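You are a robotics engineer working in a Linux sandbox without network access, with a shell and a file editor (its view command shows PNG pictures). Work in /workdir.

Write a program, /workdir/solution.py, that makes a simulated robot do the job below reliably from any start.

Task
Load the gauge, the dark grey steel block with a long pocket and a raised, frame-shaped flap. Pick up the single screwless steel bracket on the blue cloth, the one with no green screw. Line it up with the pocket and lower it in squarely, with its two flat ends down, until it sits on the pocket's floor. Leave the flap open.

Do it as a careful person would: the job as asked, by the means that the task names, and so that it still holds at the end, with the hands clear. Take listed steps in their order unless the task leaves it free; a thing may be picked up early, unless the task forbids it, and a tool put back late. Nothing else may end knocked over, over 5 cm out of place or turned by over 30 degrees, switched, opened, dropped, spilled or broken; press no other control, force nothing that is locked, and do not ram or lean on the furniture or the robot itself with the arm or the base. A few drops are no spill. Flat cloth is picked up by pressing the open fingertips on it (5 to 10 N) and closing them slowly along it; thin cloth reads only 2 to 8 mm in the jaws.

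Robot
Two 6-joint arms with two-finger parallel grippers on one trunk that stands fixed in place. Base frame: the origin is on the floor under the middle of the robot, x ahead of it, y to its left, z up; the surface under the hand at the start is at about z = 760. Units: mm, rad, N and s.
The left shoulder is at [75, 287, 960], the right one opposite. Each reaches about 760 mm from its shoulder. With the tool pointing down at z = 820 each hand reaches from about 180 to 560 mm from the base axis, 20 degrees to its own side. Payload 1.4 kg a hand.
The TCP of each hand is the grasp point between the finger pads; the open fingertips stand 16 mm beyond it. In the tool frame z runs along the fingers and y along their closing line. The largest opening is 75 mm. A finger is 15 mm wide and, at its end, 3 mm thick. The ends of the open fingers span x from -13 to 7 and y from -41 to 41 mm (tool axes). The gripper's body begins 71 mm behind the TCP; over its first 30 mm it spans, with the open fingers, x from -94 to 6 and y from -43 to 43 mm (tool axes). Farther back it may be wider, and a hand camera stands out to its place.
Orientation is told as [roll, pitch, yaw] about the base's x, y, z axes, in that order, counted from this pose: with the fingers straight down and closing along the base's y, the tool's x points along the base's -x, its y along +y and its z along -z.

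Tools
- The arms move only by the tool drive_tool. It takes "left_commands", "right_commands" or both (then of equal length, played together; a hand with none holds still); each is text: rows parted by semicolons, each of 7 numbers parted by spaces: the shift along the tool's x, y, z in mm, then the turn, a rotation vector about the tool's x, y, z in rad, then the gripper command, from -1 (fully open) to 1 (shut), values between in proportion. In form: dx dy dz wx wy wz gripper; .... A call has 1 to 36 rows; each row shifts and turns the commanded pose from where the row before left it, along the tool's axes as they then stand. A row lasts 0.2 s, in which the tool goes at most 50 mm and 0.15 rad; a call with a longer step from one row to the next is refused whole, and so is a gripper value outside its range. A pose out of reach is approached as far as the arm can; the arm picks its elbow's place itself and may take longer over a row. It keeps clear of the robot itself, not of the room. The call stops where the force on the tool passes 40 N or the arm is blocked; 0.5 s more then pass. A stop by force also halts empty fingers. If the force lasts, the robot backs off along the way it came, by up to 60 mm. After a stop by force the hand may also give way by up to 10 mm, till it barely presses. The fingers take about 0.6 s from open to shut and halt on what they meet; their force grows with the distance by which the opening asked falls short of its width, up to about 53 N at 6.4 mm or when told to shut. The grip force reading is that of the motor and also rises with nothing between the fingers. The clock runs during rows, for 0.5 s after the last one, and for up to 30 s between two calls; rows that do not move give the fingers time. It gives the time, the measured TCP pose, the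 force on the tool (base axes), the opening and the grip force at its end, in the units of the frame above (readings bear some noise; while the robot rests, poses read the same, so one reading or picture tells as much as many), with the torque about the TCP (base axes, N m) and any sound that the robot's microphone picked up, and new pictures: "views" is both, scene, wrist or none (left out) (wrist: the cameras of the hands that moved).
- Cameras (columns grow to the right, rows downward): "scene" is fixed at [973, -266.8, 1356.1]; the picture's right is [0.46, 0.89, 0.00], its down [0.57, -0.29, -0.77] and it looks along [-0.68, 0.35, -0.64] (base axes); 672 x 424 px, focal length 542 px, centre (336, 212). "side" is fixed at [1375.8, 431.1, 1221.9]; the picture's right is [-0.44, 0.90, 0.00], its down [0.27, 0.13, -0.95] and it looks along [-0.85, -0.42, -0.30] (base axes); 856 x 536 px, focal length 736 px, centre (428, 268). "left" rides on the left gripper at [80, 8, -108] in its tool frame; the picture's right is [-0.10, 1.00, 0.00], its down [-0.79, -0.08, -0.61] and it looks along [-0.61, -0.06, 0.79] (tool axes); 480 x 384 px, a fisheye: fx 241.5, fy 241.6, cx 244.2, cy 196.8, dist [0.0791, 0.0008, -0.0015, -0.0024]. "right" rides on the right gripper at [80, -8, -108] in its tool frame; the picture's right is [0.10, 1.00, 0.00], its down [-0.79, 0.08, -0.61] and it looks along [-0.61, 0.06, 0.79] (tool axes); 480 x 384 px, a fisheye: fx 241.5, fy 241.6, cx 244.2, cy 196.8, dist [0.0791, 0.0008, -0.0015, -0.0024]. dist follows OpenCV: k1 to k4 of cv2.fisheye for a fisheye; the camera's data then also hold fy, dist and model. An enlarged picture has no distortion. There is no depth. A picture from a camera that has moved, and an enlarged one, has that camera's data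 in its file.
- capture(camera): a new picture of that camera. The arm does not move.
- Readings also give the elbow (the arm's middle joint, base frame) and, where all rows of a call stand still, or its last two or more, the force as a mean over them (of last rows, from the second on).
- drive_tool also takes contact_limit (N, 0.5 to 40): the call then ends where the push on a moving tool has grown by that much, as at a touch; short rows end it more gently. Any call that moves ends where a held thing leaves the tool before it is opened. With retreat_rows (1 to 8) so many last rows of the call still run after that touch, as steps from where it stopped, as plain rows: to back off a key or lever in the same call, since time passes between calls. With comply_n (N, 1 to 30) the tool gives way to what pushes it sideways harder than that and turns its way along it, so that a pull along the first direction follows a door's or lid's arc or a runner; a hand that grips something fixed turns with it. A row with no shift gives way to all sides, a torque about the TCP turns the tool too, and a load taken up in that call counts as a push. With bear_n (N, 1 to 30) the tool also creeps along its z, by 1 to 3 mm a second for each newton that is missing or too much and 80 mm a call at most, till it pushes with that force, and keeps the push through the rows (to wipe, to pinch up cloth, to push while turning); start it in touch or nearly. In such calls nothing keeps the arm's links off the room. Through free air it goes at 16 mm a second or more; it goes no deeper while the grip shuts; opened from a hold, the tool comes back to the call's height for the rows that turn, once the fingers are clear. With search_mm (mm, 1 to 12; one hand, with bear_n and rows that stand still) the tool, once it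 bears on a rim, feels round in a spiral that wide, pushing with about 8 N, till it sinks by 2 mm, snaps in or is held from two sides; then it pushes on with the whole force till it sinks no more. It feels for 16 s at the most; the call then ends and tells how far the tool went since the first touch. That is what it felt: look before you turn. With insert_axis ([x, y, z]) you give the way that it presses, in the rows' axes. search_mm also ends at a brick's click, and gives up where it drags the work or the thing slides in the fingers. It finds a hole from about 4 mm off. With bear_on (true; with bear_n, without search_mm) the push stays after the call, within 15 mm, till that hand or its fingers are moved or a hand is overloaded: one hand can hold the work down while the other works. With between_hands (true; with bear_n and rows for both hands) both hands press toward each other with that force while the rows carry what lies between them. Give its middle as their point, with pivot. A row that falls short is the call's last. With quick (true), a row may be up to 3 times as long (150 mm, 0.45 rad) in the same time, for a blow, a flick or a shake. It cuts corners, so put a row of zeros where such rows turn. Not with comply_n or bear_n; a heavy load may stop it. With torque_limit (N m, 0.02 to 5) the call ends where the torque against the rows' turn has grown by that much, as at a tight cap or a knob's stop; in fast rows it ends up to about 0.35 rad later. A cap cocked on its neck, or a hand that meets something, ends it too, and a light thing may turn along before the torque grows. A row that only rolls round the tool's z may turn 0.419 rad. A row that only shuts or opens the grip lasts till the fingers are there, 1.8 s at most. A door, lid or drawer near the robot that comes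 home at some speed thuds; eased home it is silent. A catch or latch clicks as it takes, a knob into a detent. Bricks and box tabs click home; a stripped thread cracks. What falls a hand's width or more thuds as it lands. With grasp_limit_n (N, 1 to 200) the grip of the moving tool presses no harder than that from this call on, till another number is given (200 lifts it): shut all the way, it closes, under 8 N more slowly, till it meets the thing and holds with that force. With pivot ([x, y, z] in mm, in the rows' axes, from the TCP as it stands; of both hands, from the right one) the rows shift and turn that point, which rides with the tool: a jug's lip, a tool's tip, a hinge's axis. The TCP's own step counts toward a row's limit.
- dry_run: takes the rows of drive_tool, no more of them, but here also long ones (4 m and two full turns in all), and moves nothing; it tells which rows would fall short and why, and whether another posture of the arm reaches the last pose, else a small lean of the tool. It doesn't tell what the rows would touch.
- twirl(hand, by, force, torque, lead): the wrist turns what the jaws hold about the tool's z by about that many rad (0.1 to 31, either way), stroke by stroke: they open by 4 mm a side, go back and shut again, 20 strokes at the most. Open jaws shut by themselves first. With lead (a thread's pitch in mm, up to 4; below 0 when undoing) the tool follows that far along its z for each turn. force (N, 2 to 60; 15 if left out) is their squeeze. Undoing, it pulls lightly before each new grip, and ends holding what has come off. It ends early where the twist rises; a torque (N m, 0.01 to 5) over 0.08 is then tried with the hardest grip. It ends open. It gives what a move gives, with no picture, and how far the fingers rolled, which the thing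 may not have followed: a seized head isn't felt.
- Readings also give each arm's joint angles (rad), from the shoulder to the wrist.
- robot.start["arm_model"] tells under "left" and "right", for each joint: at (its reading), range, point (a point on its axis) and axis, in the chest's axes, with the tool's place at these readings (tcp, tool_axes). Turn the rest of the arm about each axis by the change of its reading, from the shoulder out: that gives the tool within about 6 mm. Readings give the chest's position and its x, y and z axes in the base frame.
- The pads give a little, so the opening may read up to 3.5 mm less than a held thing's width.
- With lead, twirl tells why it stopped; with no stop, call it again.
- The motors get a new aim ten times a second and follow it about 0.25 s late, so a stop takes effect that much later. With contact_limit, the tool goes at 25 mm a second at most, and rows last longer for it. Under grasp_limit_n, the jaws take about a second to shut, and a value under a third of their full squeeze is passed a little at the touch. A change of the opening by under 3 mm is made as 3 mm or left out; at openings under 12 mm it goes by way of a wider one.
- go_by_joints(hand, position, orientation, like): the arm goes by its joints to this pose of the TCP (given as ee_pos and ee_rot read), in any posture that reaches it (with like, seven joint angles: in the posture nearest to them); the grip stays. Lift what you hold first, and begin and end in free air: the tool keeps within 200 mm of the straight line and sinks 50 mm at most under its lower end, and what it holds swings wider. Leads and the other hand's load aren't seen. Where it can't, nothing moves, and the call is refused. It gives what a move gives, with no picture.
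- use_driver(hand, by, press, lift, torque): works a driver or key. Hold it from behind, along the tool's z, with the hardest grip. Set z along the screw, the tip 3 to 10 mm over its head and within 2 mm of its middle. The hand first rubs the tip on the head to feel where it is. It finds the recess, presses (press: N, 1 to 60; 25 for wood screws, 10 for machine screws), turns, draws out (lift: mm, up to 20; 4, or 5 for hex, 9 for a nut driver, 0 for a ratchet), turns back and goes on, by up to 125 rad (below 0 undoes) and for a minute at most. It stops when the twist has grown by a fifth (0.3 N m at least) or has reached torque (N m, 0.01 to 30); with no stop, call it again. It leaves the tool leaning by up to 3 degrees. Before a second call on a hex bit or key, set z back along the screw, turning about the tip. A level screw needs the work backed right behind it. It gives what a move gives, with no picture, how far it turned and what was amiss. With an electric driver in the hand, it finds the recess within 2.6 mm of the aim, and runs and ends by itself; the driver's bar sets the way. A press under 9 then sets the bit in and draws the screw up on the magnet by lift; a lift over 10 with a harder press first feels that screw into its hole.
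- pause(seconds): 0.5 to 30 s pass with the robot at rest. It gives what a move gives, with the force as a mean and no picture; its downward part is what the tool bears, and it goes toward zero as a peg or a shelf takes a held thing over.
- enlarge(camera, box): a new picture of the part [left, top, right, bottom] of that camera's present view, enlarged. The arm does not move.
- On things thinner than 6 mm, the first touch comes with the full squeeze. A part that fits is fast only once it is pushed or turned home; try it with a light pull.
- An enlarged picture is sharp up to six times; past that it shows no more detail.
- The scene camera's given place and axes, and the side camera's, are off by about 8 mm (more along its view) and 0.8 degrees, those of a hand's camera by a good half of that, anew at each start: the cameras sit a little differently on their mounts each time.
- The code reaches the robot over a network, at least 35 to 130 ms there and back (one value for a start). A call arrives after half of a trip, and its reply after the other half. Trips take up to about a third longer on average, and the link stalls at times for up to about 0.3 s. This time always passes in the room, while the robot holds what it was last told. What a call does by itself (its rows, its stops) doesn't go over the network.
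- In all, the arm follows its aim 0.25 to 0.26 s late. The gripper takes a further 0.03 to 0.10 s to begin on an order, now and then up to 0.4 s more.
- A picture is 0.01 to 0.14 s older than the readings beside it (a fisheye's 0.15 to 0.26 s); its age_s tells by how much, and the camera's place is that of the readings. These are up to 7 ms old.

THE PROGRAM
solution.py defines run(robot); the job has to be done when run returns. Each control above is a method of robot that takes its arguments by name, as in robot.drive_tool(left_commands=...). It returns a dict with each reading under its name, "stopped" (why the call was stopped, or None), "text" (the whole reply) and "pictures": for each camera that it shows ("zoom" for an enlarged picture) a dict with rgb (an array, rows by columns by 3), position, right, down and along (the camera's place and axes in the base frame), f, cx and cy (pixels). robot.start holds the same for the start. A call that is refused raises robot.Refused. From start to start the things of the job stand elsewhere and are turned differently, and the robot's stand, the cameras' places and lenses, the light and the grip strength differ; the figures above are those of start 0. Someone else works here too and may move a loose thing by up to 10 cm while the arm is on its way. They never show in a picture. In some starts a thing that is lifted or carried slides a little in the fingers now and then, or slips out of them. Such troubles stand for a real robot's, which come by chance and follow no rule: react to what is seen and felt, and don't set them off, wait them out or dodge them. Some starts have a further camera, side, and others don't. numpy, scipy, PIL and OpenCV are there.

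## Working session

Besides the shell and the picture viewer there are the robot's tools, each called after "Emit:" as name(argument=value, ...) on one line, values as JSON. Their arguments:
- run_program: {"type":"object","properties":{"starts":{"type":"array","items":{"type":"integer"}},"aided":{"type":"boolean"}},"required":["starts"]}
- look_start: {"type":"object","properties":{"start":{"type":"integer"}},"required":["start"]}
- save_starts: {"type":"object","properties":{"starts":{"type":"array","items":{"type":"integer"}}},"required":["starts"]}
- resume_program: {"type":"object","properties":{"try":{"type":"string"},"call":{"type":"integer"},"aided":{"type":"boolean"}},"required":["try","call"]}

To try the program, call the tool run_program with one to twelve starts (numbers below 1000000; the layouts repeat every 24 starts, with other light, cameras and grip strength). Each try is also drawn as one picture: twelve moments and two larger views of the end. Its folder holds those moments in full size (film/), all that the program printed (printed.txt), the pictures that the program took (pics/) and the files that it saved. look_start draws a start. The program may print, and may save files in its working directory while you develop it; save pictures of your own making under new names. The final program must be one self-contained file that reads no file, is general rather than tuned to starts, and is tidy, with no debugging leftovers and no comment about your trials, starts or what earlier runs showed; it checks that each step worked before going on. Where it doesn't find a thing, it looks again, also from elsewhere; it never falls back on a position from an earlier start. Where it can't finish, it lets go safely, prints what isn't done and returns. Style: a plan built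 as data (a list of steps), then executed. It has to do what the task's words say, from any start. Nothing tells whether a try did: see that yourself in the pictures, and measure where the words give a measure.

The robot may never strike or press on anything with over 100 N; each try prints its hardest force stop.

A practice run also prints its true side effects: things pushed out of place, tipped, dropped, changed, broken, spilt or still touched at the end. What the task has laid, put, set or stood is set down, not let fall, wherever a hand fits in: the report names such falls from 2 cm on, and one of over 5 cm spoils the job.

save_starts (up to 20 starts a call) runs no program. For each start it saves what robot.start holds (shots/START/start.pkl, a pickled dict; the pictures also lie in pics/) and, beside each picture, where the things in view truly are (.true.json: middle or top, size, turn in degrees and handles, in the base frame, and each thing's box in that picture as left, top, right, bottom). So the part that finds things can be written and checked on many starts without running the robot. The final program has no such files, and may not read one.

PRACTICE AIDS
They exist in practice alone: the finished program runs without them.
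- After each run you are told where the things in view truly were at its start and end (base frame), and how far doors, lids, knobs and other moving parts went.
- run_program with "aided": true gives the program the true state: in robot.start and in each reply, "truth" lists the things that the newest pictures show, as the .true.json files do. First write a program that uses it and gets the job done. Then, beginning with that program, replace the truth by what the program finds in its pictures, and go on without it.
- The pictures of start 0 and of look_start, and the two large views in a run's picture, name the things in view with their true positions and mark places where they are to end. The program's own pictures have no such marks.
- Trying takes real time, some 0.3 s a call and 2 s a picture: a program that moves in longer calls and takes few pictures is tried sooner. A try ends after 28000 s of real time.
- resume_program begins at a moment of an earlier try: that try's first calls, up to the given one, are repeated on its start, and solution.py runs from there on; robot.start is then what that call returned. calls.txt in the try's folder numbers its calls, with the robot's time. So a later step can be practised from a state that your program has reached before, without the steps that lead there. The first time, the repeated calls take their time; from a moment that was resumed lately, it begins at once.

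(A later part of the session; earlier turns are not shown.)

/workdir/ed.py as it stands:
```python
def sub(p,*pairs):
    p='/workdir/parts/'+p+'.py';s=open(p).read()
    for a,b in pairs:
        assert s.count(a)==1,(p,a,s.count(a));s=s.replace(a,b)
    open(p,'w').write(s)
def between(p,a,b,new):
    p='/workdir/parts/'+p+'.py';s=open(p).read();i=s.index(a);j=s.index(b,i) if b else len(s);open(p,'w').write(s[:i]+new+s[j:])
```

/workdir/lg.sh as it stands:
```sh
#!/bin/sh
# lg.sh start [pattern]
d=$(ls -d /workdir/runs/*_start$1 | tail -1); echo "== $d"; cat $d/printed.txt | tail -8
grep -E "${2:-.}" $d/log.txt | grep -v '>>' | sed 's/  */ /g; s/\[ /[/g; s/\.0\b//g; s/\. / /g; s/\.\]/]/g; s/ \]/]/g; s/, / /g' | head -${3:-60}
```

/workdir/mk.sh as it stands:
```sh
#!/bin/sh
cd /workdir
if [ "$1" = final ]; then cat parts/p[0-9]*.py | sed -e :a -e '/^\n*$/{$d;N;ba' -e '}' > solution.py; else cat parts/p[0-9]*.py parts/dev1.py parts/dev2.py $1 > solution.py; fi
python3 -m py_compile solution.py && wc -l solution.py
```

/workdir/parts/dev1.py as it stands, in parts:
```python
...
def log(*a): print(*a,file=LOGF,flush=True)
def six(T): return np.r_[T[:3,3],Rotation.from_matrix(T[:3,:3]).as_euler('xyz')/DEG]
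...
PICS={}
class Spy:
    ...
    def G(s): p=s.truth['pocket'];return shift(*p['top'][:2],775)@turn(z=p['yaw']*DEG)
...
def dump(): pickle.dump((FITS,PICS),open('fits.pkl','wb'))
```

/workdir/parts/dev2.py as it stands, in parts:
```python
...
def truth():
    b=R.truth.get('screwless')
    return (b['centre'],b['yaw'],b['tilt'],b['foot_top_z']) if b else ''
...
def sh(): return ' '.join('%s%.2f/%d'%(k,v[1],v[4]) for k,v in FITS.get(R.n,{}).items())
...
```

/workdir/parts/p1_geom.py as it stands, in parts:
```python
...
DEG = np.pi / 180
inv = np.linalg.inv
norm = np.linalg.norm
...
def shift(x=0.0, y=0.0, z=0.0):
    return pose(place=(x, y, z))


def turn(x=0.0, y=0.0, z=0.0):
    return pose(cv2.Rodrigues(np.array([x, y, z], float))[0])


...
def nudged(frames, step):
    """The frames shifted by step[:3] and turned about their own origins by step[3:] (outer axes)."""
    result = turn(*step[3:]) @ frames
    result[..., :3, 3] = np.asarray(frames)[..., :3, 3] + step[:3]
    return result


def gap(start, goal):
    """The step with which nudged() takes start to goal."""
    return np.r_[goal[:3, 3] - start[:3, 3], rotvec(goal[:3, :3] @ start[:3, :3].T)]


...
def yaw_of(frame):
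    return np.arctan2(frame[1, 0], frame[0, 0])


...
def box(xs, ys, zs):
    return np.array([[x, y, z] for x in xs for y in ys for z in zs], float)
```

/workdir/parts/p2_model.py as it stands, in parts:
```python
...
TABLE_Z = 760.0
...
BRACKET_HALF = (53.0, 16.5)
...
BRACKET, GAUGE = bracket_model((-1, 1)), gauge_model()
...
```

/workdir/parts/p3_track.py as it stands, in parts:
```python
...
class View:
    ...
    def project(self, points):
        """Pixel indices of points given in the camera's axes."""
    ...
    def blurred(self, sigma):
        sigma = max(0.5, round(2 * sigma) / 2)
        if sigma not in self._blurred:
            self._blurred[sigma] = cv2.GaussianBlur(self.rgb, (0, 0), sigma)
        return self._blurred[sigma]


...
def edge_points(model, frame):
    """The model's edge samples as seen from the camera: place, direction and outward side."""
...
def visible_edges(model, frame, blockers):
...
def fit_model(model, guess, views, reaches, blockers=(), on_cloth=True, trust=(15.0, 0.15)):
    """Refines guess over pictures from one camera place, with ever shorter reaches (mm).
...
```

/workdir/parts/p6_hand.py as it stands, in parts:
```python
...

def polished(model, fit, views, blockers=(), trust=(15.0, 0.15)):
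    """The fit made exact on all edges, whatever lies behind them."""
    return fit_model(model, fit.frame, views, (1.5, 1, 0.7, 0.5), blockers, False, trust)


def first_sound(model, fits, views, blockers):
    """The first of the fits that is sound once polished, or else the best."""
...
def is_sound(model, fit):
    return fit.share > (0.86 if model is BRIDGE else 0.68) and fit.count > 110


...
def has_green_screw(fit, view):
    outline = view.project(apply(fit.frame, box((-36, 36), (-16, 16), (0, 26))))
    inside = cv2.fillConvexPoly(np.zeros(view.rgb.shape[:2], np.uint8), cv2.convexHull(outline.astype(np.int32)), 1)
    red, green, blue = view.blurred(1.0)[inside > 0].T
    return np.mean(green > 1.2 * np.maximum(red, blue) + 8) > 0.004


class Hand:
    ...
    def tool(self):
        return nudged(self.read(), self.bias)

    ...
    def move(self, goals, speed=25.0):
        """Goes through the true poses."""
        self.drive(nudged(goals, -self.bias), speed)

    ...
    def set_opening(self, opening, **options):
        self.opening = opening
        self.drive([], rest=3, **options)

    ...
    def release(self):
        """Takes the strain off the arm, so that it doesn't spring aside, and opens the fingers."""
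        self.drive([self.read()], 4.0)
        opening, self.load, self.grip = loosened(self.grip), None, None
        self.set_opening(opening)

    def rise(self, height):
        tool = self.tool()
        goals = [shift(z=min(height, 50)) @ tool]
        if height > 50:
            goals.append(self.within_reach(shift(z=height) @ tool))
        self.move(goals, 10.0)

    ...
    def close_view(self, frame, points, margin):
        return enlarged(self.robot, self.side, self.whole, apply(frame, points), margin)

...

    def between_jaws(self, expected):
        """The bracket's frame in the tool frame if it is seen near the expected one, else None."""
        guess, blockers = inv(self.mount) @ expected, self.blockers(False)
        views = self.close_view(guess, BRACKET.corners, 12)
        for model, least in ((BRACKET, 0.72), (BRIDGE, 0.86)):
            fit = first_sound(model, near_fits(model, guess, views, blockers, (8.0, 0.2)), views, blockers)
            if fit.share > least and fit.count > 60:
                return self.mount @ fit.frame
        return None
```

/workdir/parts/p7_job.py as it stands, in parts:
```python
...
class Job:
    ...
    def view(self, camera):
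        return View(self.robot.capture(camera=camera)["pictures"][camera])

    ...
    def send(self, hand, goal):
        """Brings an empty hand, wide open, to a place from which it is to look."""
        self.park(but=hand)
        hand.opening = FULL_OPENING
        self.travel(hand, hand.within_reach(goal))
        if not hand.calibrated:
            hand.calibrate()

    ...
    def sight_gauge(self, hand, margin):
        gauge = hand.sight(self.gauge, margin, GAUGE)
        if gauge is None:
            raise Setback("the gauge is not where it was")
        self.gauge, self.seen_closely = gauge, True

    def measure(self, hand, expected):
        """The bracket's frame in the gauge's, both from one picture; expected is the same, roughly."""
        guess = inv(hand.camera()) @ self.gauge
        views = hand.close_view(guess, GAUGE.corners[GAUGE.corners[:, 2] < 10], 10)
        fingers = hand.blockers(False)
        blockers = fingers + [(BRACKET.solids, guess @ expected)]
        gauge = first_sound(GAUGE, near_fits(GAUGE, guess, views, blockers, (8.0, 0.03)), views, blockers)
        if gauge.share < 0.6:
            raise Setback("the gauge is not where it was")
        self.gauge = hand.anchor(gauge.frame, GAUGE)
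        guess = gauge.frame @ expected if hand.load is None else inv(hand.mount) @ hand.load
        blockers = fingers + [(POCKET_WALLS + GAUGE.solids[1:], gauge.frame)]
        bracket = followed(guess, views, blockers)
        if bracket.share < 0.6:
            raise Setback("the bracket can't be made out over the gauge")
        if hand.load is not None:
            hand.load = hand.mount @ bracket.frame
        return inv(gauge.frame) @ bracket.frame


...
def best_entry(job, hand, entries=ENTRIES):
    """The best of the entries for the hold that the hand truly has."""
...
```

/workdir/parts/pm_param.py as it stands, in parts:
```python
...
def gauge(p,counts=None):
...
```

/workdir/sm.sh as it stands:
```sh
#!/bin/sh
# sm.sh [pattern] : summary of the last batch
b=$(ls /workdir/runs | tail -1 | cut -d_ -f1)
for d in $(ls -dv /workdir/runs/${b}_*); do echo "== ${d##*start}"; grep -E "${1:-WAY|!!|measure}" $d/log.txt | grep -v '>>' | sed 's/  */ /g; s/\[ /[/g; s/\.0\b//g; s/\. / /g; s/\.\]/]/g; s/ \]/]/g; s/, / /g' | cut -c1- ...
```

```bash
cd /workdir && mkdir -p bak/019 && cp parts/p[0-9]*.py bak/019/ && ./lg.sh 65 'sight|jaws|afar|plan |!!|byhand|<<' 30 | cut -c1-170; ./sm.sh 'WAY F|measure' | grep -v measure | tr '\n' ' '; cat parts/p2_model.py
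```

```text
== /workdir/runs/019_start65
Could not line it up with the pocket: the right hand stopped: stopped in row 20 (right hand): the held thing left the tool; the commanded pose is now the measured one.
2 afar G0.98/791 [311 -240 53]
4 afar B0.99/434 [460 -23 -99]
 plan look at the gauge ['right' '[10 -1 27 173 28 177]']
 plan pick up the bracket ['right' 'grip w12 [-10 1 27 7 -28 177] cost 0.53']
 plan G [311.45 -239.53 775 0 0 52.68] B [460.14 -23.47 760 0 0 -98.8]
4 << make_plan cpu 1.2 ([487 -17 770] -98 0 [760 780])
8 sight right G1.00/650 [37.8 11.1 2.9] bias [2.4 3.3 0.5]
8 << look_over cpu 4 ([487 -17 770] -98 0 [760 780])
10 sight right B1.00/316 [31.5 13.2 3.3] bias [-0.9 2 2.3]
13 sight right B0.91/284 [1 -1.8 -0.4] bias [-0.5 1.9 2.7]
16 sight right B0.96/400 [-0.1 0.4 0] bias [-0.5 1.8 2.6]
19 jaws B0.95/383 [-0 -0.1 -0.2 -0.2 -0 0.1] 32.3
22 jaws B0.96/297 [-0.5 0.2 1.6 0 0.3 0.2] 10.2
22 << pick_up cpu 1.9 ([483 -19 796] -98 1 [785 807])
31 afar G0.77/445 [349 -228 56]
32 !! line_up Setback('the right hand stopped: stopped in row 20 (right hand): the held thing left the tool; the commanded pose is now the measured one') ([440 -142 770] 
37 afar G0.84/706 [349 -228 56]
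39 afar B1.00/421 [449 -140 -113]
 plan look at the gauge ['right' '[12 -1 28 174 12 179]']
 plan pick up the bracket ['right' 'grip w12 [-12 1 28 6 -12 179] cost 0.30']
 plan G [349.27 -228.4 775 -0 0 55.61] B [448.55 -139.64 760 0 -0 -112.73]
39 << make_plan cpu 1.1 ([440 -142 770] -115 0 [760 780])
41 sight right G0.98/696 [1.3 -1.9 0.6] bias [0.1 2.9 0.4]
41 << look_over cpu 1.4 ([440 -142 770] -115 0 [760 780])
43 sight right G0.95/418 [4.8 -0.4 0.6] bias [-0.9 2.4 1.4]
44 sight right B0.94/389 [-3.8 0.3 1] bias [-0.7 2.6 1.4]
47 sight right B0.94/401 [0.1 0.9 -0] bias [-0.6 2.5 1.6]
50 sight right B0.95/387 [-0.2 0.4 -0] bias [-0.5 2.5 1.7]
54 jaws B0.95/383 [-0.2 -0.2 0.1 -0.1 0.1 0] 32.4
57 jaws B0.98/280 [-1.3 0.2 2.3 -0.2 0.5 0.1] 10.2
== 49 == 50 == 51 == 55 == 57 == 58 == 59 == 60 == 65 == 66 == 67 == 68 # ----------------------------------------------------------------------------
# Shapes of the bracket, the gauge and the hand
# ----------------------------------------------------------------------------

TABLE_Z = 760.0
RIM_HEIGHT = 15.0       # the gauge's top over the cloth
POCKET_DEPTH = 6.0
POCKET_HALF = (53.3, 16.8)
BRACKET_HALF = (53.0, 16.5)
SHEET = 1.2             # the bracket's thickness
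BRIDGE_TOP = 20.43
BRIDGE_HALF = (33.5, 5.77)
FULL_OPENING = 75.0
FLAP = shift(0, 27.8, 4.0) @ turn(-10 * DEG)    # the open flap in the gauge's frame
GAUGE_REVERSED = HALF_TURN @ shift(y=8)         # its block has the same outline this way round

OUTLINE, FACE_EDGE, HOLE, STROKE, SEAM = range(5)


def solid(corners):
    """The bounding planes of a convex body."""
    return np.unique(ConvexHull(corners).equations.round(6), axis=0)


class Model:
    """Samples on a thing's edges and painted strokes, and convex solids that can hide them."""

    def __init__(self, samples, bodies, height=0.0):
        self.rest = shift(z=height)     # its frame over the cloth when it stands as it should
        table = np.vstack(samples)
        self.points, self.along, self.outward = table[:, 0:3], table[:, 3:6], table[:, 6:9]
        self.radius, self.slack, self.kind = table[:, 9:].T
        self.family = np.where(self.kind < HOLE, np.abs(self.along).argmax(axis=1), self.kind + 1).astype(int)
        self.bodies = bodies
        self.corners = np.vstack(bodies)
        self.solids = [solid(body) for body in bodies]


def line(start, end, outward, kind, pitch, radius=0.0, slack=0.05):
    start, end = np.array(start, float), np.array(end, float)
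    count = max(1, round(norm(end - start) / pitch))
    parts = (np.arange(count)[:, None] + 0.5) / count
    rest = [*unit(end - start), *outward, radius, slack, kind]
    return np.c_[start + parts * (end - start), np.tile(rest, (count, 1))]


def oval(centre, rx, ry, kind, count, arc=(0, 360)):
    angle = (arc[0] + (np.arange(count) + 0.5) / count * (arc[1] - arc[0])) * DEG
    cos, sin, zero = np.cos(angle), np.sin(angle), np.zeros(count)
    return np.c_[centre + np.c_[rx * cos, ry * sin, zero], unit(np.c_[-rx * sin, ry * cos, zero]),
                 -unit(np.c_[ry * cos, rx * sin, zero]), zero, zero + 0.05, zero + kind]


def block_edges(limits, frame, slack, radius=0.8):
    """The rounded edges of a block; those that lie on the cloth blend into its shadow."""
    limits = np.sort(np.array(limits, float), axis=1) + [radius, -radius]
    samples = []
    for axis in range(3):
        others = [k for k in range(3) if k != axis]
        for ends in product((0, 1), repeat=2):
            points, outward = np.zeros((2, 3)), np.zeros(3)
            points[:, axis] = limits[axis] + [1, -1]
            points[:, others] = limits[others, ends]
            outward[others] = 2 * np.array(ends) - 1
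            points = apply(frame, points)
            pitch = 0.6 if norm(points[1] - points[0]) < 15 else 2.0
            samples.append(line(*points, frame[:3, :3] @ outward, OUTLINE, pitch, radius,
                                0.6 if points[:, 2].max() < -5 else slack))
    return samples


def bracket_model(flat_ends):
    """Origin under the middle, level with the flat ends; x along it, the side tab toward +y."""
    length, width = BRIDGE_HALF
    samples = [line((5, 10.9, 9.32), (11, 10.9, 9.32), (0, 0, -1), OUTLINE, 1.0, 0.7)]
    bodies = [box((1 - length, length - 1), (-width, width), (19.2, 20.2)),
              box((4.1, 11.9), (width, 10), (19.2, 20.2)), box((4.1, 11.9), (10.3, 11.5), (8.9, 19))]
    for x0, x1, side in ((-31, 31, -1), (-31, 3, 1), (13, 31, 1)):
        samples.append(line((x0, side * width, BRIDGE_TOP), (x1, side * width, BRIDGE_TOP),
                            (0, side, 0), FACE_EDGE, 1.0))
    for end in (-1, 1):
        x, top = 8.02 + end * 4.09, BRIDGE_TOP
        samples.append(line((x, 6.3, top), (x, 9.3, top), (end, 0, 0), FACE_EDGE, 0.4))
        samples.append(line((x - 0.7 * end, 10.9, 10), (x - 0.7 * end, 10.9, 17.5), (end, 0, 0), OUTLINE, 0.8, 0.7))
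        samples.append(line((end * 31.48, -4.5, 18.85), (end * 31.48, 4.5, 18.85), (end, 0, 1), OUTLINE, 0.6, 1.58))
        for y in (-5.12, 5.12):
            samples.append(line((end * 32.83, y, 5), (end * 32.83, y, 17), (0, y, 0), OUTLINE, 1.0, 0.7))
        bodies.append(box((end * (length - SHEET), end * length), (-width, width), (1.5, 19)))

    ear = [(35.5, 7.59), (40.56, 7.88), (45.45, 5.17), (46.1, 5.99), (42.33, 9.15), (42.15, 14.29),
           (43.46, 16.04), (45.23, 16.59), (51.07, 16.49), (52.69, 14.91), (53.0, 13.17),
           (52.98, 4.99), (50.79, 2.93), (50.79, 0.0)]
    for end in flat_ends:
        for side in (-1, 1):
            for (x0, y0), (x1, y1) in zip(ear, ear[1:]):
                samples.append(line((end * x0, side * y0, SHEET), (end * x1, side * y1, SHEET),
                                    (end * (y0 - y1), side * (x1 - x0), 0), FACE_EDGE, 1.1))
            samples.append(oval((end * 47.72, side * 11.59, SHEET), 1.92, 1.92, HOLE, 12))
        samples.append(oval((end * 48.12, 0, SHEET), 0.99, 0.99, HOLE, 6))
        samples.append(oval((end * 41.13, 0, SHEET), 2.03, 3.21, HOLE, 14))
        bodies.append(box((end * length, end * 42.5), (-7.6, 7.6), (0, 0.3)))
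        bodies.append(box((end * 42.5, end * 53), (-16.5, 16.5), (0, 0.3)))
    return Model(samples, bodies)


def gauge_model():
    """Origin in the middle of the pocket's mouth; x along it, the flap toward +y."""
    level = np.eye(4)
    blocks = [(((-70, 70), (-40, 32), (-RIM_HEIGHT, 0)), level, 0.05),
              (((-52.7, 52.7), (-3.25, 1.9), (62.8, 78.7)), FLAP, 0.25)]
    extras = [apply(FLAP, box((-62, 62), (-1.8, 1.8), (-1.8, 1.8)))]
    for end in (-1, 1):
        blocks.append((((end * 62, end * 70), (24, 32), (0, 8.5)), level, 0.3))
        blocks.append((((end * 42.6, end * 52.7), (-3.25, 1.9), (0, 63.8)), FLAP, 0.15))
        extras.append(apply(FLAP, box((end * 43, end * 53), (-8.5, 0), (14, 42))))
    samples = [edge for block in blocks for edge in block_edges(*block)]
    samples.append(line((-60, 27.8, 4), (60, 27.8, 4), (0, 1, 0.3), OUTLINE, 2.5, 2.5, 0.3))

    # The pocket's rim, the seams that prolong its sides, and the top face's ends.
    for side in (-1, 1):
        samples.append(line((-50, side * 17.1, 0), (50, side * 17.1, 0), (0, 1, 0), SEAM, 6.0, slack=0.3))
        samples.append(line((side * 53.6, -15, 0), (side * 53.6, 15, 0), (1, 0, 0), SEAM, 2.0, slack=0.3))
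        samples.append(line((side * 69.7, -37, 0), (side * 69.7, 21, 0), (1, 0, 0), SEAM, 3.0, slack=0.3))
        for y in (-16.8, 16.8):
            samples.append(line((side * 55.5, y, 0), (side * 68, y, 0), (0, 1, 0), SEAM, 0.8, slack=0.3))

    # The lettering "GO 106.6 x 33.6" on the top face.
    samples.append(oval((-29.36, -28.81, 0), 2.41, 2.74, STROKE, 12, (70, 290)))
    samples.append(oval((-22.58, -28.81, 0), 2.52, 2.77, STROKE, 16))
    samples.append(oval((-7.5, -28.81, 0), 1.68, 2.77, STROKE, 12))
    samples.append(line((-12.01, -30.2, 0), (-12.01, -27, 0), (1, 0, 0), STROKE, 0.6))
    samples += [oval((x, -29.86, 0), 1.5, 1.67, STROKE, 9, (-170, 100)) for x in (-2.7, 4.49, 30.07)]
    samples += [oval((x, -30.19, 0), 1.59, 1.35, STROKE, 6, (-130, 40)) for x in (18.07, 22.93)]
    for dx, dy in product((-0.72, 0.72), (-1, 1)):
        samples.append(line((11.16 + dx, -29.42 + dy, 0), (11.16 + 2 * dx, -29.42 + 2 * dy, 0),
                            (1, 0, 0), STROKE, 0.6))
    bodies = [apply(frame, box(*(np.sort(limits, axis=1) + [0.3, -0.3]))) for limits, frame, _ in blocks]
    return Model(samples, bodies + extras, RIM_HEIGHT)


@lru_cache(maxsize=None)
def hand_model(opening):
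    """The fingers' outlines and the gripper's solids in the tool frame."""
    sections = [(16, -5.5, 3.0), (-9, -28.5, 7.1), (-28, -48, 14.7), (-38, -66, 18.8),
                (-43, -94, 21.0), (-71, -94, 24.5)]       # z, rear x and thickness of a finger
    outlines = [((-6.54, -0.37, 14), (-43.5, 1.69, -25), (0, -1, 0), 2.0),
                ((-4, 0, 16), (4, 0, 16), (0, -1, 0), 0.6),
                ((6.2, 0.5, 15.7), (6.2, 2.2, 15.7), (1, 0, 1), 0.2),
                ((6.12, 3.04, 14), (6.12, 6.77, -7), (0, 1, 0), 1.0),
                ((6.12, 7.44, -11), (6.12, 19.55, -40), (0, 1, 0), 1.0)]
    samples, bodies = [], [box((-94, 6), (-43, 43), (-101, -71))]
    for side in (-1, 1):
        mirror, offset = np.array([1, side, 1]), np.array([0, opening / 2, 0])
        for start, end, outward, pitch in outlines:
            samples.append(line((start + offset) * mirror, (end + offset) * mirror,
                                outward * mirror, OUTLINE, pitch))
        rings = [(box((rear, 6.1), (0, thick), (z,)) + offset) * mirror for z, rear, thick in sections]
        bodies += [np.vstack(pair) for pair in zip(rings, rings[1:])]
    return Model(samples, bodies)


BRACKET, GAUGE = bracket_model((-1, 1)), gauge_model()
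BRIDGE = bracket_model(())      # what shows of the bracket where folds of the cloth cover its flat ends
POCKET_WALLS = [solid(box(xs, ys, (-RIM_HEIGHT, -0.2))) for xs, ys in (
    ((-70, 70), (-40, -18.3)), ((-70, 70), (18.3, 32)), ((-70, -54.8), (-40, 32)), ((54.8, 70), (-40, 32)))]
```

```bash
cd /workdir && cat parts/p3_track.py parts/p4_search.py
```

```text
# ----------------------------------------------------------------------------
# Fitting a model's edges to pictures
# ----------------------------------------------------------------------------

def blueness(rgb):
    return (rgb[..., 2] - rgb[..., 0]) / (rgb[..., 2] + rgb[..., 0] + 12.0)


class View:
    """One picture with its lens; place is where its camera is said to be."""

    def __init__(self, picture):
        self.lens = picture
        self.rgb = np.asarray(picture["rgb"], np.float32)
        self.size = np.array(self.rgb.shape[1::-1])
        u, _, vt = np.linalg.svd(np.c_[picture["right"], picture["down"], picture["along"]])
        self.place = pose(u @ vt, picture["position"])
        self._blurred = {}

    def project(self, points):
        """Pixel indices of points given in the camera's axes."""
        lens = self.lens
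        if lens.get("dist") is None:
            flat = points[..., :2] / np.maximum(points[..., 2:], 1.0)
        else:
            radius = norm(points[..., :2], axis=-1, keepdims=True) + 1e-9
            angle = np.arctan2(radius, points[..., 2:])
            bent = angle * np.polyval([*lens["dist"][::-1], 1.0], angle * angle)
            flat = points[..., :2] * (bent / radius)
        return flat * [lens["f"], lens.get("fy", lens["f"])] + [lens["cx"] - 0.5, lens["cy"] - 0.5]

    def shows(self, pixels, margin=0):
        return np.all((pixels >= margin) & (pixels <= self.size - 1 - margin), axis=-1)

    def blurred(self, sigma):
        sigma = max(0.5, round(2 * sigma) / 2)
        if sigma not in self._blurred:
            self._blurred[sigma] = cv2.GaussianBlur(self.rgb, (0, 0), sigma)
        return self._blurred[sigma]


def sample(image, pixels):
    pixels = pixels.astype(np.float32)
    return cv2.remap(image, pixels[..., 0], pixels[..., 1], cv2.INTER_LINEAR,
                     borderMode=cv2.BORDER_REPLICATE)


def hidden(points, blockers):
    """Which points (camera axes) lie behind one of the (solids, their frame) pairs."""
    result = np.zeros(len(points), bool)
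    for solids, frame in blockers:
        back = inv(frame)
        eye, rays = back[:3, 3], points @ back[:3, :3].T
        for planes in solids:
            rate = rays @ planes[:, :3].T + 1e-12
            cut = -(planes[:, :3] @ eye + planes[:, 3]) / rate
            enter = np.where(rate < 0, cut, 0).max(axis=1)
            leave = np.where(rate > 0, cut, 1).min(axis=1)
            result |= np.maximum(enter, 0) < np.minimum(leave, 1)
    return result


def edge_points(model, frame):
    """The model's edge samples as seen from the camera: place, direction and outward side."""
    points = apply(frame, model.points)
    along = model.along @ frame[:3, :3].T
    out = unit(np.cross(along, points))
    out *= np.where(np.sum(out * (model.outward @ frame[:3, :3].T), axis=1) < 0, -1, 1)[:, None]
    return points + out * model.radius[:, None], along, out


def visible_edges(model, frame, blockers):
    points, _, out = edge_points(model, frame)
    own = [(model.solids, frame)]
    stretch = np.where(model.kind == OUTLINE, 3.0, 1 - 0.4 / norm(points, axis=1))[:, None]
    seen = ~hidden((points + 0.5 * out) * stretch, own)
    seen &= ~hidden((points + 1.2 * out) * stretch, own) | (model.kind != OUTLINE)
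    facing = -unit(points) @ frame[:3, 2]
    seen &= facing > np.choose(model.kind.astype(int), (-1, 0.03, 0.4, 0.15, 0.4))
    for side in (-1.6, 1.6):
        seen &= ~hidden(points + side * out, blockers)
    return seen


def match_edges(model, frame, view, seen, reach, on_cloth):
    """Seeks each edge sample within reach (mm) across its edge.

    Gives the samples' numbers, the pixels found, the normals, pixels per mm, strengths, and
    how wide the sheet's cut face shows: either of its borders may be the edge that is found.
    """
    points, along, out = edge_points(model, frame)
    pixels = view.project(points)
    index = np.flatnonzero(seen & view.shows(pixels, 4) & (points[:, 2] > 15))
    if len(index) == 0:
        return None
    points, pixels = points[index], pixels[index]
    tangent = unit(view.project(points + 0.1 * along[index]) - pixels)
    normal = tangent[:, ::-1] * [1, -1]
    scale = np.sum((view.project(points + 0.1 * out[index]) - pixels) * normal, axis=1) * 10
    normal *= np.sign(scale)[:, None]
    scale = np.abs(scale)
    wall = np.maximum(-SHEET * out[index] @ frame[:3, 2], 0) * (model.kind[index] == FACE_EDGE)
    stride = max(0.6, (reach + wall.max()) * np.median(scale) / 12)
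    steps = np.arange(-24, 25)
    image = view.blurred(0.7 * stride)
    line = pixels[:, None] + (steps * stride)[None, :, None] * normal[:, None]
    colours = sum(sample(image, line + side * stride * tangent[:, None]) for side in (-2, 0, 2)) / 3

    def at(values, offset):
        return values[:, 11 + offset:38 + offset]

    grey, blue = colours.mean(axis=2), blueness(colours)
    wide = 2 if stride > 1 else 3
    response = norm(at(colours, 1) - at(colours, -1), axis=2) / np.sqrt(at(grey, 0) + 20) / 2
    if on_cloth:
        response *= np.clip((at(blue, wide) - at(blue, -wide) - 0.04) / 0.2, 0, 1)
    half = int(np.clip(round(0.7 * np.median(scale) / stride), 2, 11))
    soft = cv2.GaussianBlur(grey, (15, 1), half / 2.5)
    ridge = (at(soft, 0) - np.maximum(at(soft, half), at(soft, -half))) / (at(soft, 0) + 20)
    crest = (2 * at(soft, 0) - at(soft, half) - at(soft, -half)) / 40
    response = np.where((model.kind[index] == STROKE)[:, None], crest * (ridge > 0.03), response)

    peaks = (response[:, 1:-1] >= response[:, :-2]) & (response[:, 1:-1] > response[:, 2:])
    offsets = steps[12:37] * stride
    span = np.maximum(reach * scale, 2.0)[:, None]
    apart = np.minimum(np.abs(offsets), np.abs(offsets - (wall * scale)[:, None])) / span
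    merit = np.sqrt(np.maximum(response[:, 1:-1], 0)) * peaks * np.exp(-apart ** 2)
    merit *= (apart <= 1.3) & (response[:, 1:-1] > 0.2)
    rows, best = np.arange(len(index)), merit.argmax(axis=1)
    before, top, after = (response[rows, best + k] for k in range(3))
    fine = np.clip(0.5 * (after - before) / np.maximum(2 * top - before - after, 1e-6), -0.5, 0.5)
    found = pixels + (offsets[best] + fine * stride)[:, None] * normal
    strength = np.clip(top, 0, 1) * (merit[rows, best] > 0)
    return index, found, normal, scale, strength, wall


# A model's frame in camera axes, with the share and the count of its edge samples that were found.
Fit = namedtuple("Fit", "frame share count", defaults=(0.0, 0))


def best_of(*fits):
    return max(fits, key=lambda fit: fit.share * min(1.0, fit.count / 80))


def support(fit):
    return fit.share * fit.count


def fit_model(model, guess, views, reaches, blockers=(), on_cloth=True, trust=(15.0, 0.15)):
    """Refines guess over pictures from one camera place, with ever shorter reaches (mm).

    trust says how far (mm, rad; one pair or six values in the model's axes) guess may be off.
    """
    sigmas = np.repeat(trust, 6 // len(trust))
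    axes = np.kron(np.eye(2), guess[:3, :3])
    prior = axes @ np.diag(1 / sigmas ** 2) @ axes.T
    frame, result = guess, Fit(guess)
    for reach in reaches:
        seen = visible_edges(model, frame, blockers) & ~((model.kind == SEAM) & on_cloth)
        points = edge_points(model, frame)[0]
        parts = []
        for view in views:
            match = match_edges(model, frame, view, seen, reach, on_cloth)
            if match is None:
                continue
            index, found, normal, scale, strength, wall = match
            pixels = view.project(points[index])
            pull = np.stack([np.sum((view.project(points[index] + 0.01 * axis) - pixels) * normal, axis=1)
                             for axis in np.eye(3)], axis=1) / (0.01 * scale[:, None])
            parts.append((np.c_[pull, np.cross(points[index] - frame[:3, 3], pull)],
                          np.sum((found - pixels) * normal, axis=1) / scale, strength,
                          np.hypot(0.4 / scale, model.slack[index]), wall, model.family[index]))
        if not parts:
            return Fit(guess)
        slopes, found, strengths, noise, walls, family = map(np.concatenate, zip(*parts))
        step, drift = np.zeros(6), gap(guess, frame)
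        for width in (0.6, 0.4, 0.25, 0.2, 0.15):
            coarse = width * reach > 0.2
            misses = found - walls * (0.5 if coarse else found - slopes @ step > walls / 2)
            tolerance = np.maximum(width * reach, 1.5 * noise + coarse * walls)
            weights = strengths / (1 + ((misses - slopes @ step) / tolerance) ** 2) ** 2
            weights /= (2 * tolerance) ** 2
            firmness = slopes.T @ (slopes * weights[:, None]) + prior
            step = np.linalg.solve(firmness, slopes.T @ (weights * misses) - prior @ drift)
        frame = nudged(frame, step)
        left = found - slopes @ step
        good = (np.minimum(np.abs(left), np.abs(left - walls)) < 2.5 * noise) & (strengths > 0)
        votes = np.minimum(1.0, 50 / np.bincount(family)[family])
        result = Fit(frame, np.average(good, weights=votes), int(good.sum()))
    return result


# ----------------------------------------------------------------------------
# Searching the cloth for a shape
# ----------------------------------------------------------------------------

WORK_AREA = ((230.0, 830.0), (-480.0, 420.0))


def table_map(view, camera, xs, ys):
    """Per point of the table: 0 where the picture shows cloth, 1 where something else, 0.5 if unseen."""
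    x, y = np.meshgrid(xs, ys)
    points = apply(inv(camera), np.stack([x, y, np.full_like(x, TABLE_Z)], axis=-1))
    pixels = view.project(points)
    blue = blueness(view.blurred(0.5))
    cloth = np.median(blue[blue > 0.25]) if np.any(blue > 0.25) else 0.5
    other = np.clip((0.7 - blue / cloth) / 0.35, 0, 1).astype(np.float32)
    seen = view.shows(pixels) & (points[..., 2] > 10)
    return np.where(seen, sample(other, np.clip(pixels, -9, 9999)), 0.5).astype(np.float32)


def silhouette_kernel(model, frame, eye, cell):
    """Weights that reward other colours inside the model's shadow from eye, and cloth around it."""
    shadows = []
    for body in model.bodies:
        rays = apply(frame, body) - eye
        reach = (TABLE_Z - eye[2]) / np.minimum(rays[:, 2:], -1.0)
        shadows.append(np.clip((eye + rays * reach - frame[:3, 3])[:, :2], -190, 190) / cell)
    rim = int(round(5 / cell))
    half = int(np.abs(np.vstack(shadows)).max()) + rim + 2
    inside = np.zeros((2 * half + 1,) * 2, np.uint8)
    for shadow in shadows:
        cv2.fillConvexPoly(inside, cv2.convexHull(np.round(shadow + half).astype(np.int32)), 1)
    ring = cv2.dilate(inside, np.ones((2 * rim + 1,) * 2, np.uint8)) - inside
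    return (inside / inside.sum() - ring / max(ring.sum(), 1)).astype(np.float32), half


def search(model, view, camera, area, count, tile=150.0):
    """The likeliest frames for the model standing on the cloth."""
    cell = 2.5 if model is GAUGE else 1.5
    border = int(200 / cell) + 4
    xs, ys = (np.arange(-border, (high - low) / cell + border) * cell + low for low, high in area)
    table = table_map(view, camera, xs, ys)
    side, hits = int(tile / cell), []
    for i, j in product(range(border, len(xs) - border, side), range(border, len(ys) - border, side)):
        i_end, j_end = min(i + side, len(xs) - border), min(j + side, len(ys) - border)
        nearby = table[j - 20:j_end + 20, i - 20:i_end + 20]
        if (nearby > 0.6).sum() < 20 or (nearby < 0.4).sum() < 20:
            continue
        middle = shift(xs[(i + i_end) // 2], ys[(j + j_end) // 2], TABLE_Z)
        for yaw in np.arange(0, 360, 6) * DEG:
            kernel, half = silhouette_kernel(model, middle @ turn(z=yaw) @ model.rest, camera[:3, 3], cell)
            patch = table[j - half:j_end + half, i - half:i_end + half]
            _, score, _, (u, v) = cv2.minMaxLoc(cv2.matchTemplate(patch, kernel, cv2.TM_CCORR))
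            hits.append((score, xs[i + u], ys[j + v], yaw))
    best = []
    for score, x, y, yaw in sorted(hits, reverse=True):
        if score < 0.3 or len(best) == count:
            break
        if all(np.hypot(x - x1, y - y1) > 25 or abs(wrapped(yaw - yaw1)) > 0.5 for _, x1, y1, yaw1 in best):
            best.append((score, x, y, yaw))
    return [shift(x, y, TABLE_Z) @ turn(z=yaw) @ model.rest for _, x, y, yaw in best]
```

```bash
cd /workdir && cat parts/p1_geom.py | head -30 && cat > e.py <<'E'
from ed import *
sub('p4_search',
("""    return [shift(x, y, TABLE_Z) @ turn(z=yaw) @ model.rest for _, x, y, yaw in best]
""","""    return [shift(x, y, TABLE_Z) @ turn(z=yaw) @ model.rest for _, x, y, yaw in best]


def edge_maps(view, spread):
    \"\"\"For each of eight directions, how plainly an edge runs that way within spread pixels of each pixel.\"\"\"
    down, right = np.gradient(np.sqrt(view.blurred(1.5) + 20), axis=(0, 1))
    maps = []
    for angle in np.arange(8) * np.pi / 8:
        along = norm(right * np.cos(angle) + down * np.sin(angle), axis=2)
        across = norm(down * np.cos(angle) - right * np.sin(angle), axis=2)
        near = cv2.dilate(np.clip((across - 3 * along) / 0.15, 0, 1), np.ones((2 * spread + 1,) * 2))
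        maps.append(cv2.blur(near, (spread, spread)) - 0.5 * cv2.blur(near, (12 * spread, 12 * spread)))
    return np.array(maps)


def search_anyhow(view, camera, near, margin, count):
    \"\"\"The likeliest frames (camera axes) for a bracket that lies or leans within margin of a frame.\"\"\"
    maps = edge_maps(view, max(1, round(1.2 * view.lens["f"] / norm(gap(camera, near)[:3]))))
    steps = np.arange(-margin, margin + 1, 2.0)
    offsets = box(steps, steps, (0, 7, 14)) @ camera[:3, :3]
    hits = []
    for yaw, roll in product(np.arange(-42, 43, 3) * DEG, np.arange(-72, 73, 12) * DEG):
        place = shift(*near[:2, 3], TABLE_Z + BRACKET_HALF[1] * abs(np.sin(roll)))
        frame = inv(camera) @ place @ turn(z=yaw_of(near) + yaw) @ turn(roll)
        seen = np.flatnonzero(visible_edges(BRACKET, frame, ()))[::4]
        points, along, _ = (each[seen] for each in edge_points(BRACKET, frame))
        across, down = (view.project(points + along) - view.project(points)).T
        directions = np.round(np.arctan2(down, across) * 8 / np.pi).astype(int) % 8
        pixels = np.clip(view.project(points + offsets[:, None]), 0, view.size - 1).astype(int)
        scores = maps[directions, pixels[..., 1], pixels[..., 0]].sum(axis=1) / (len(seen) + 30)
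        hits.append((scores.max(), shift(*offsets[scores.argmax()]) @ frame))
    return [frame for _, frame in sorted(hits, key=lambda hit: -hit[0])[:count]]
"""))
sub('p6_hand',
("""def polished(model""","""def fallen_fits(guess, views, blockers, camera, margin):
    \"\"\"Yields fits for a bracket that may have come to lie on something, within margin of the guess.\"\"\"
    yield fit_model(BRACKET, guess, views, (3, 2.2), blockers, False)
    for frame in search_anyhow(views[0], camera, camera @ guess, margin, 25):
        yield fit_model(BRACKET, frame, views, (2.5, 2), blockers, False)


def polished(model"""),
("""    def between_jaws(""","""    def sight_fallen(self, expected, margin, gauge):
        \"\"\"The frame of a bracket that lies or leans within margin (mm) of where it is expected, or None.\"\"\"
        camera = self.camera()
        guess, blockers = inv(camera) @ expected, self.blockers() + [(HOLLOW_GAUGE, inv(camera) @ gauge)]
        views = self.close_view(guess, BRACKET.corners, margin)
        if not views:
            return None
        fit = first_sound(BRACKET, fallen_fits(guess, views, blockers, camera, margin), views, blockers)
        return camera @ fit.frame if is_sound(BRACKET, fit) and not has_green_screw(fit, views[0]) else None

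    def between_jaws("""))
sub('p2_model',("POCKET_WALLS = [solid","HOLLOW_GAUGE = GAUGE.solids[1:] + [solid"))
sub('p7_job',("POCKET_WALLS + GAUGE.solids[1:]","HOLLOW_GAUGE"))
E
python3 e.py; cat > parts/x6.py <<'E'

# ---- drop experiment: drop, then look from several poses and save
DATA=[]
def lower_in(job,hand):
    rng=np.random.default_rng(int(abs(R.start['pictures']['scene']['position'][0])*1000)%99991)
    flip=best_entry(job,hand).flip
    y=rng.choice([rng.uniform(-52,-36),rng.uniform(-52,-36),rng.uniform(-30,3)])
    T=job.gauge@shift(rng.uniform(-5,5),y,rng.uniform(10,22))@turn(z=rng.uniform(-.15,.15))@turn(y=rng.uniform(-.1,.1))@flip
    hand.move([T@inv(hand.load)],6.0);last=hand.tool()@hand.load
    hand.release();hand.set_opening(75);hand.rise(70)
    last[2,3]=TABLE_Z+5
    base=hand.tool()
    for k,(dz,yaw) in enumerate(((0,0),(0,.6),(0,-.6))):
        try:
            job.send(hand,nudged(base,[0,0,dz,0,0,yaw]))
            job.sight_gauge(hand,25)
            t=time.process_time();r=hand.sight_fallen(last,45,job.gauge)
            log(R.n,'fallen',sh(),None if r is None else six(inv(job.gauge)@r).round(),'y %.0f'%y,truth(),'cpu %.1f'%(time.process_time()-t))
            DATA.append(dict(pic=PICS[R.n],camera=hand.camera(),last=last,gauge=job.gauge,blockers=hand.blockers(),truth=R.truth['screwless'],G=R.G()))
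        except Setback as e: log('!!',e)
    pickle.dump(DATA,open('drop.pkl','wb'));dump();raise SystemExit
E
./mk.sh parts/x6.py
```

```text
from collections import namedtuple
from functools import lru_cache, reduce
from itertools import product

import cv2
import numpy as np
from scipy.spatial import ConvexHull
from scipy.spatial.transform import Rotation

# ----------------------------------------------------------------------------
# Poses (4 x 4 matrices, mm and rad)
# ----------------------------------------------------------------------------

DEG = np.pi / 180
inv = np.linalg.inv
norm = np.linalg.norm


def pose(rotation=np.eye(3), place=(0, 0, 0)):
    result = np.eye(4)
    result[:3, :3] = rotation
    result[:3, 3] = place
    return result


def shift(x=0.0, y=0.0, z=0.0):
    return pose(place=(x, y, z))


def turn(x=0.0, y=0.0, z=0.0):
1687 solution.py
```

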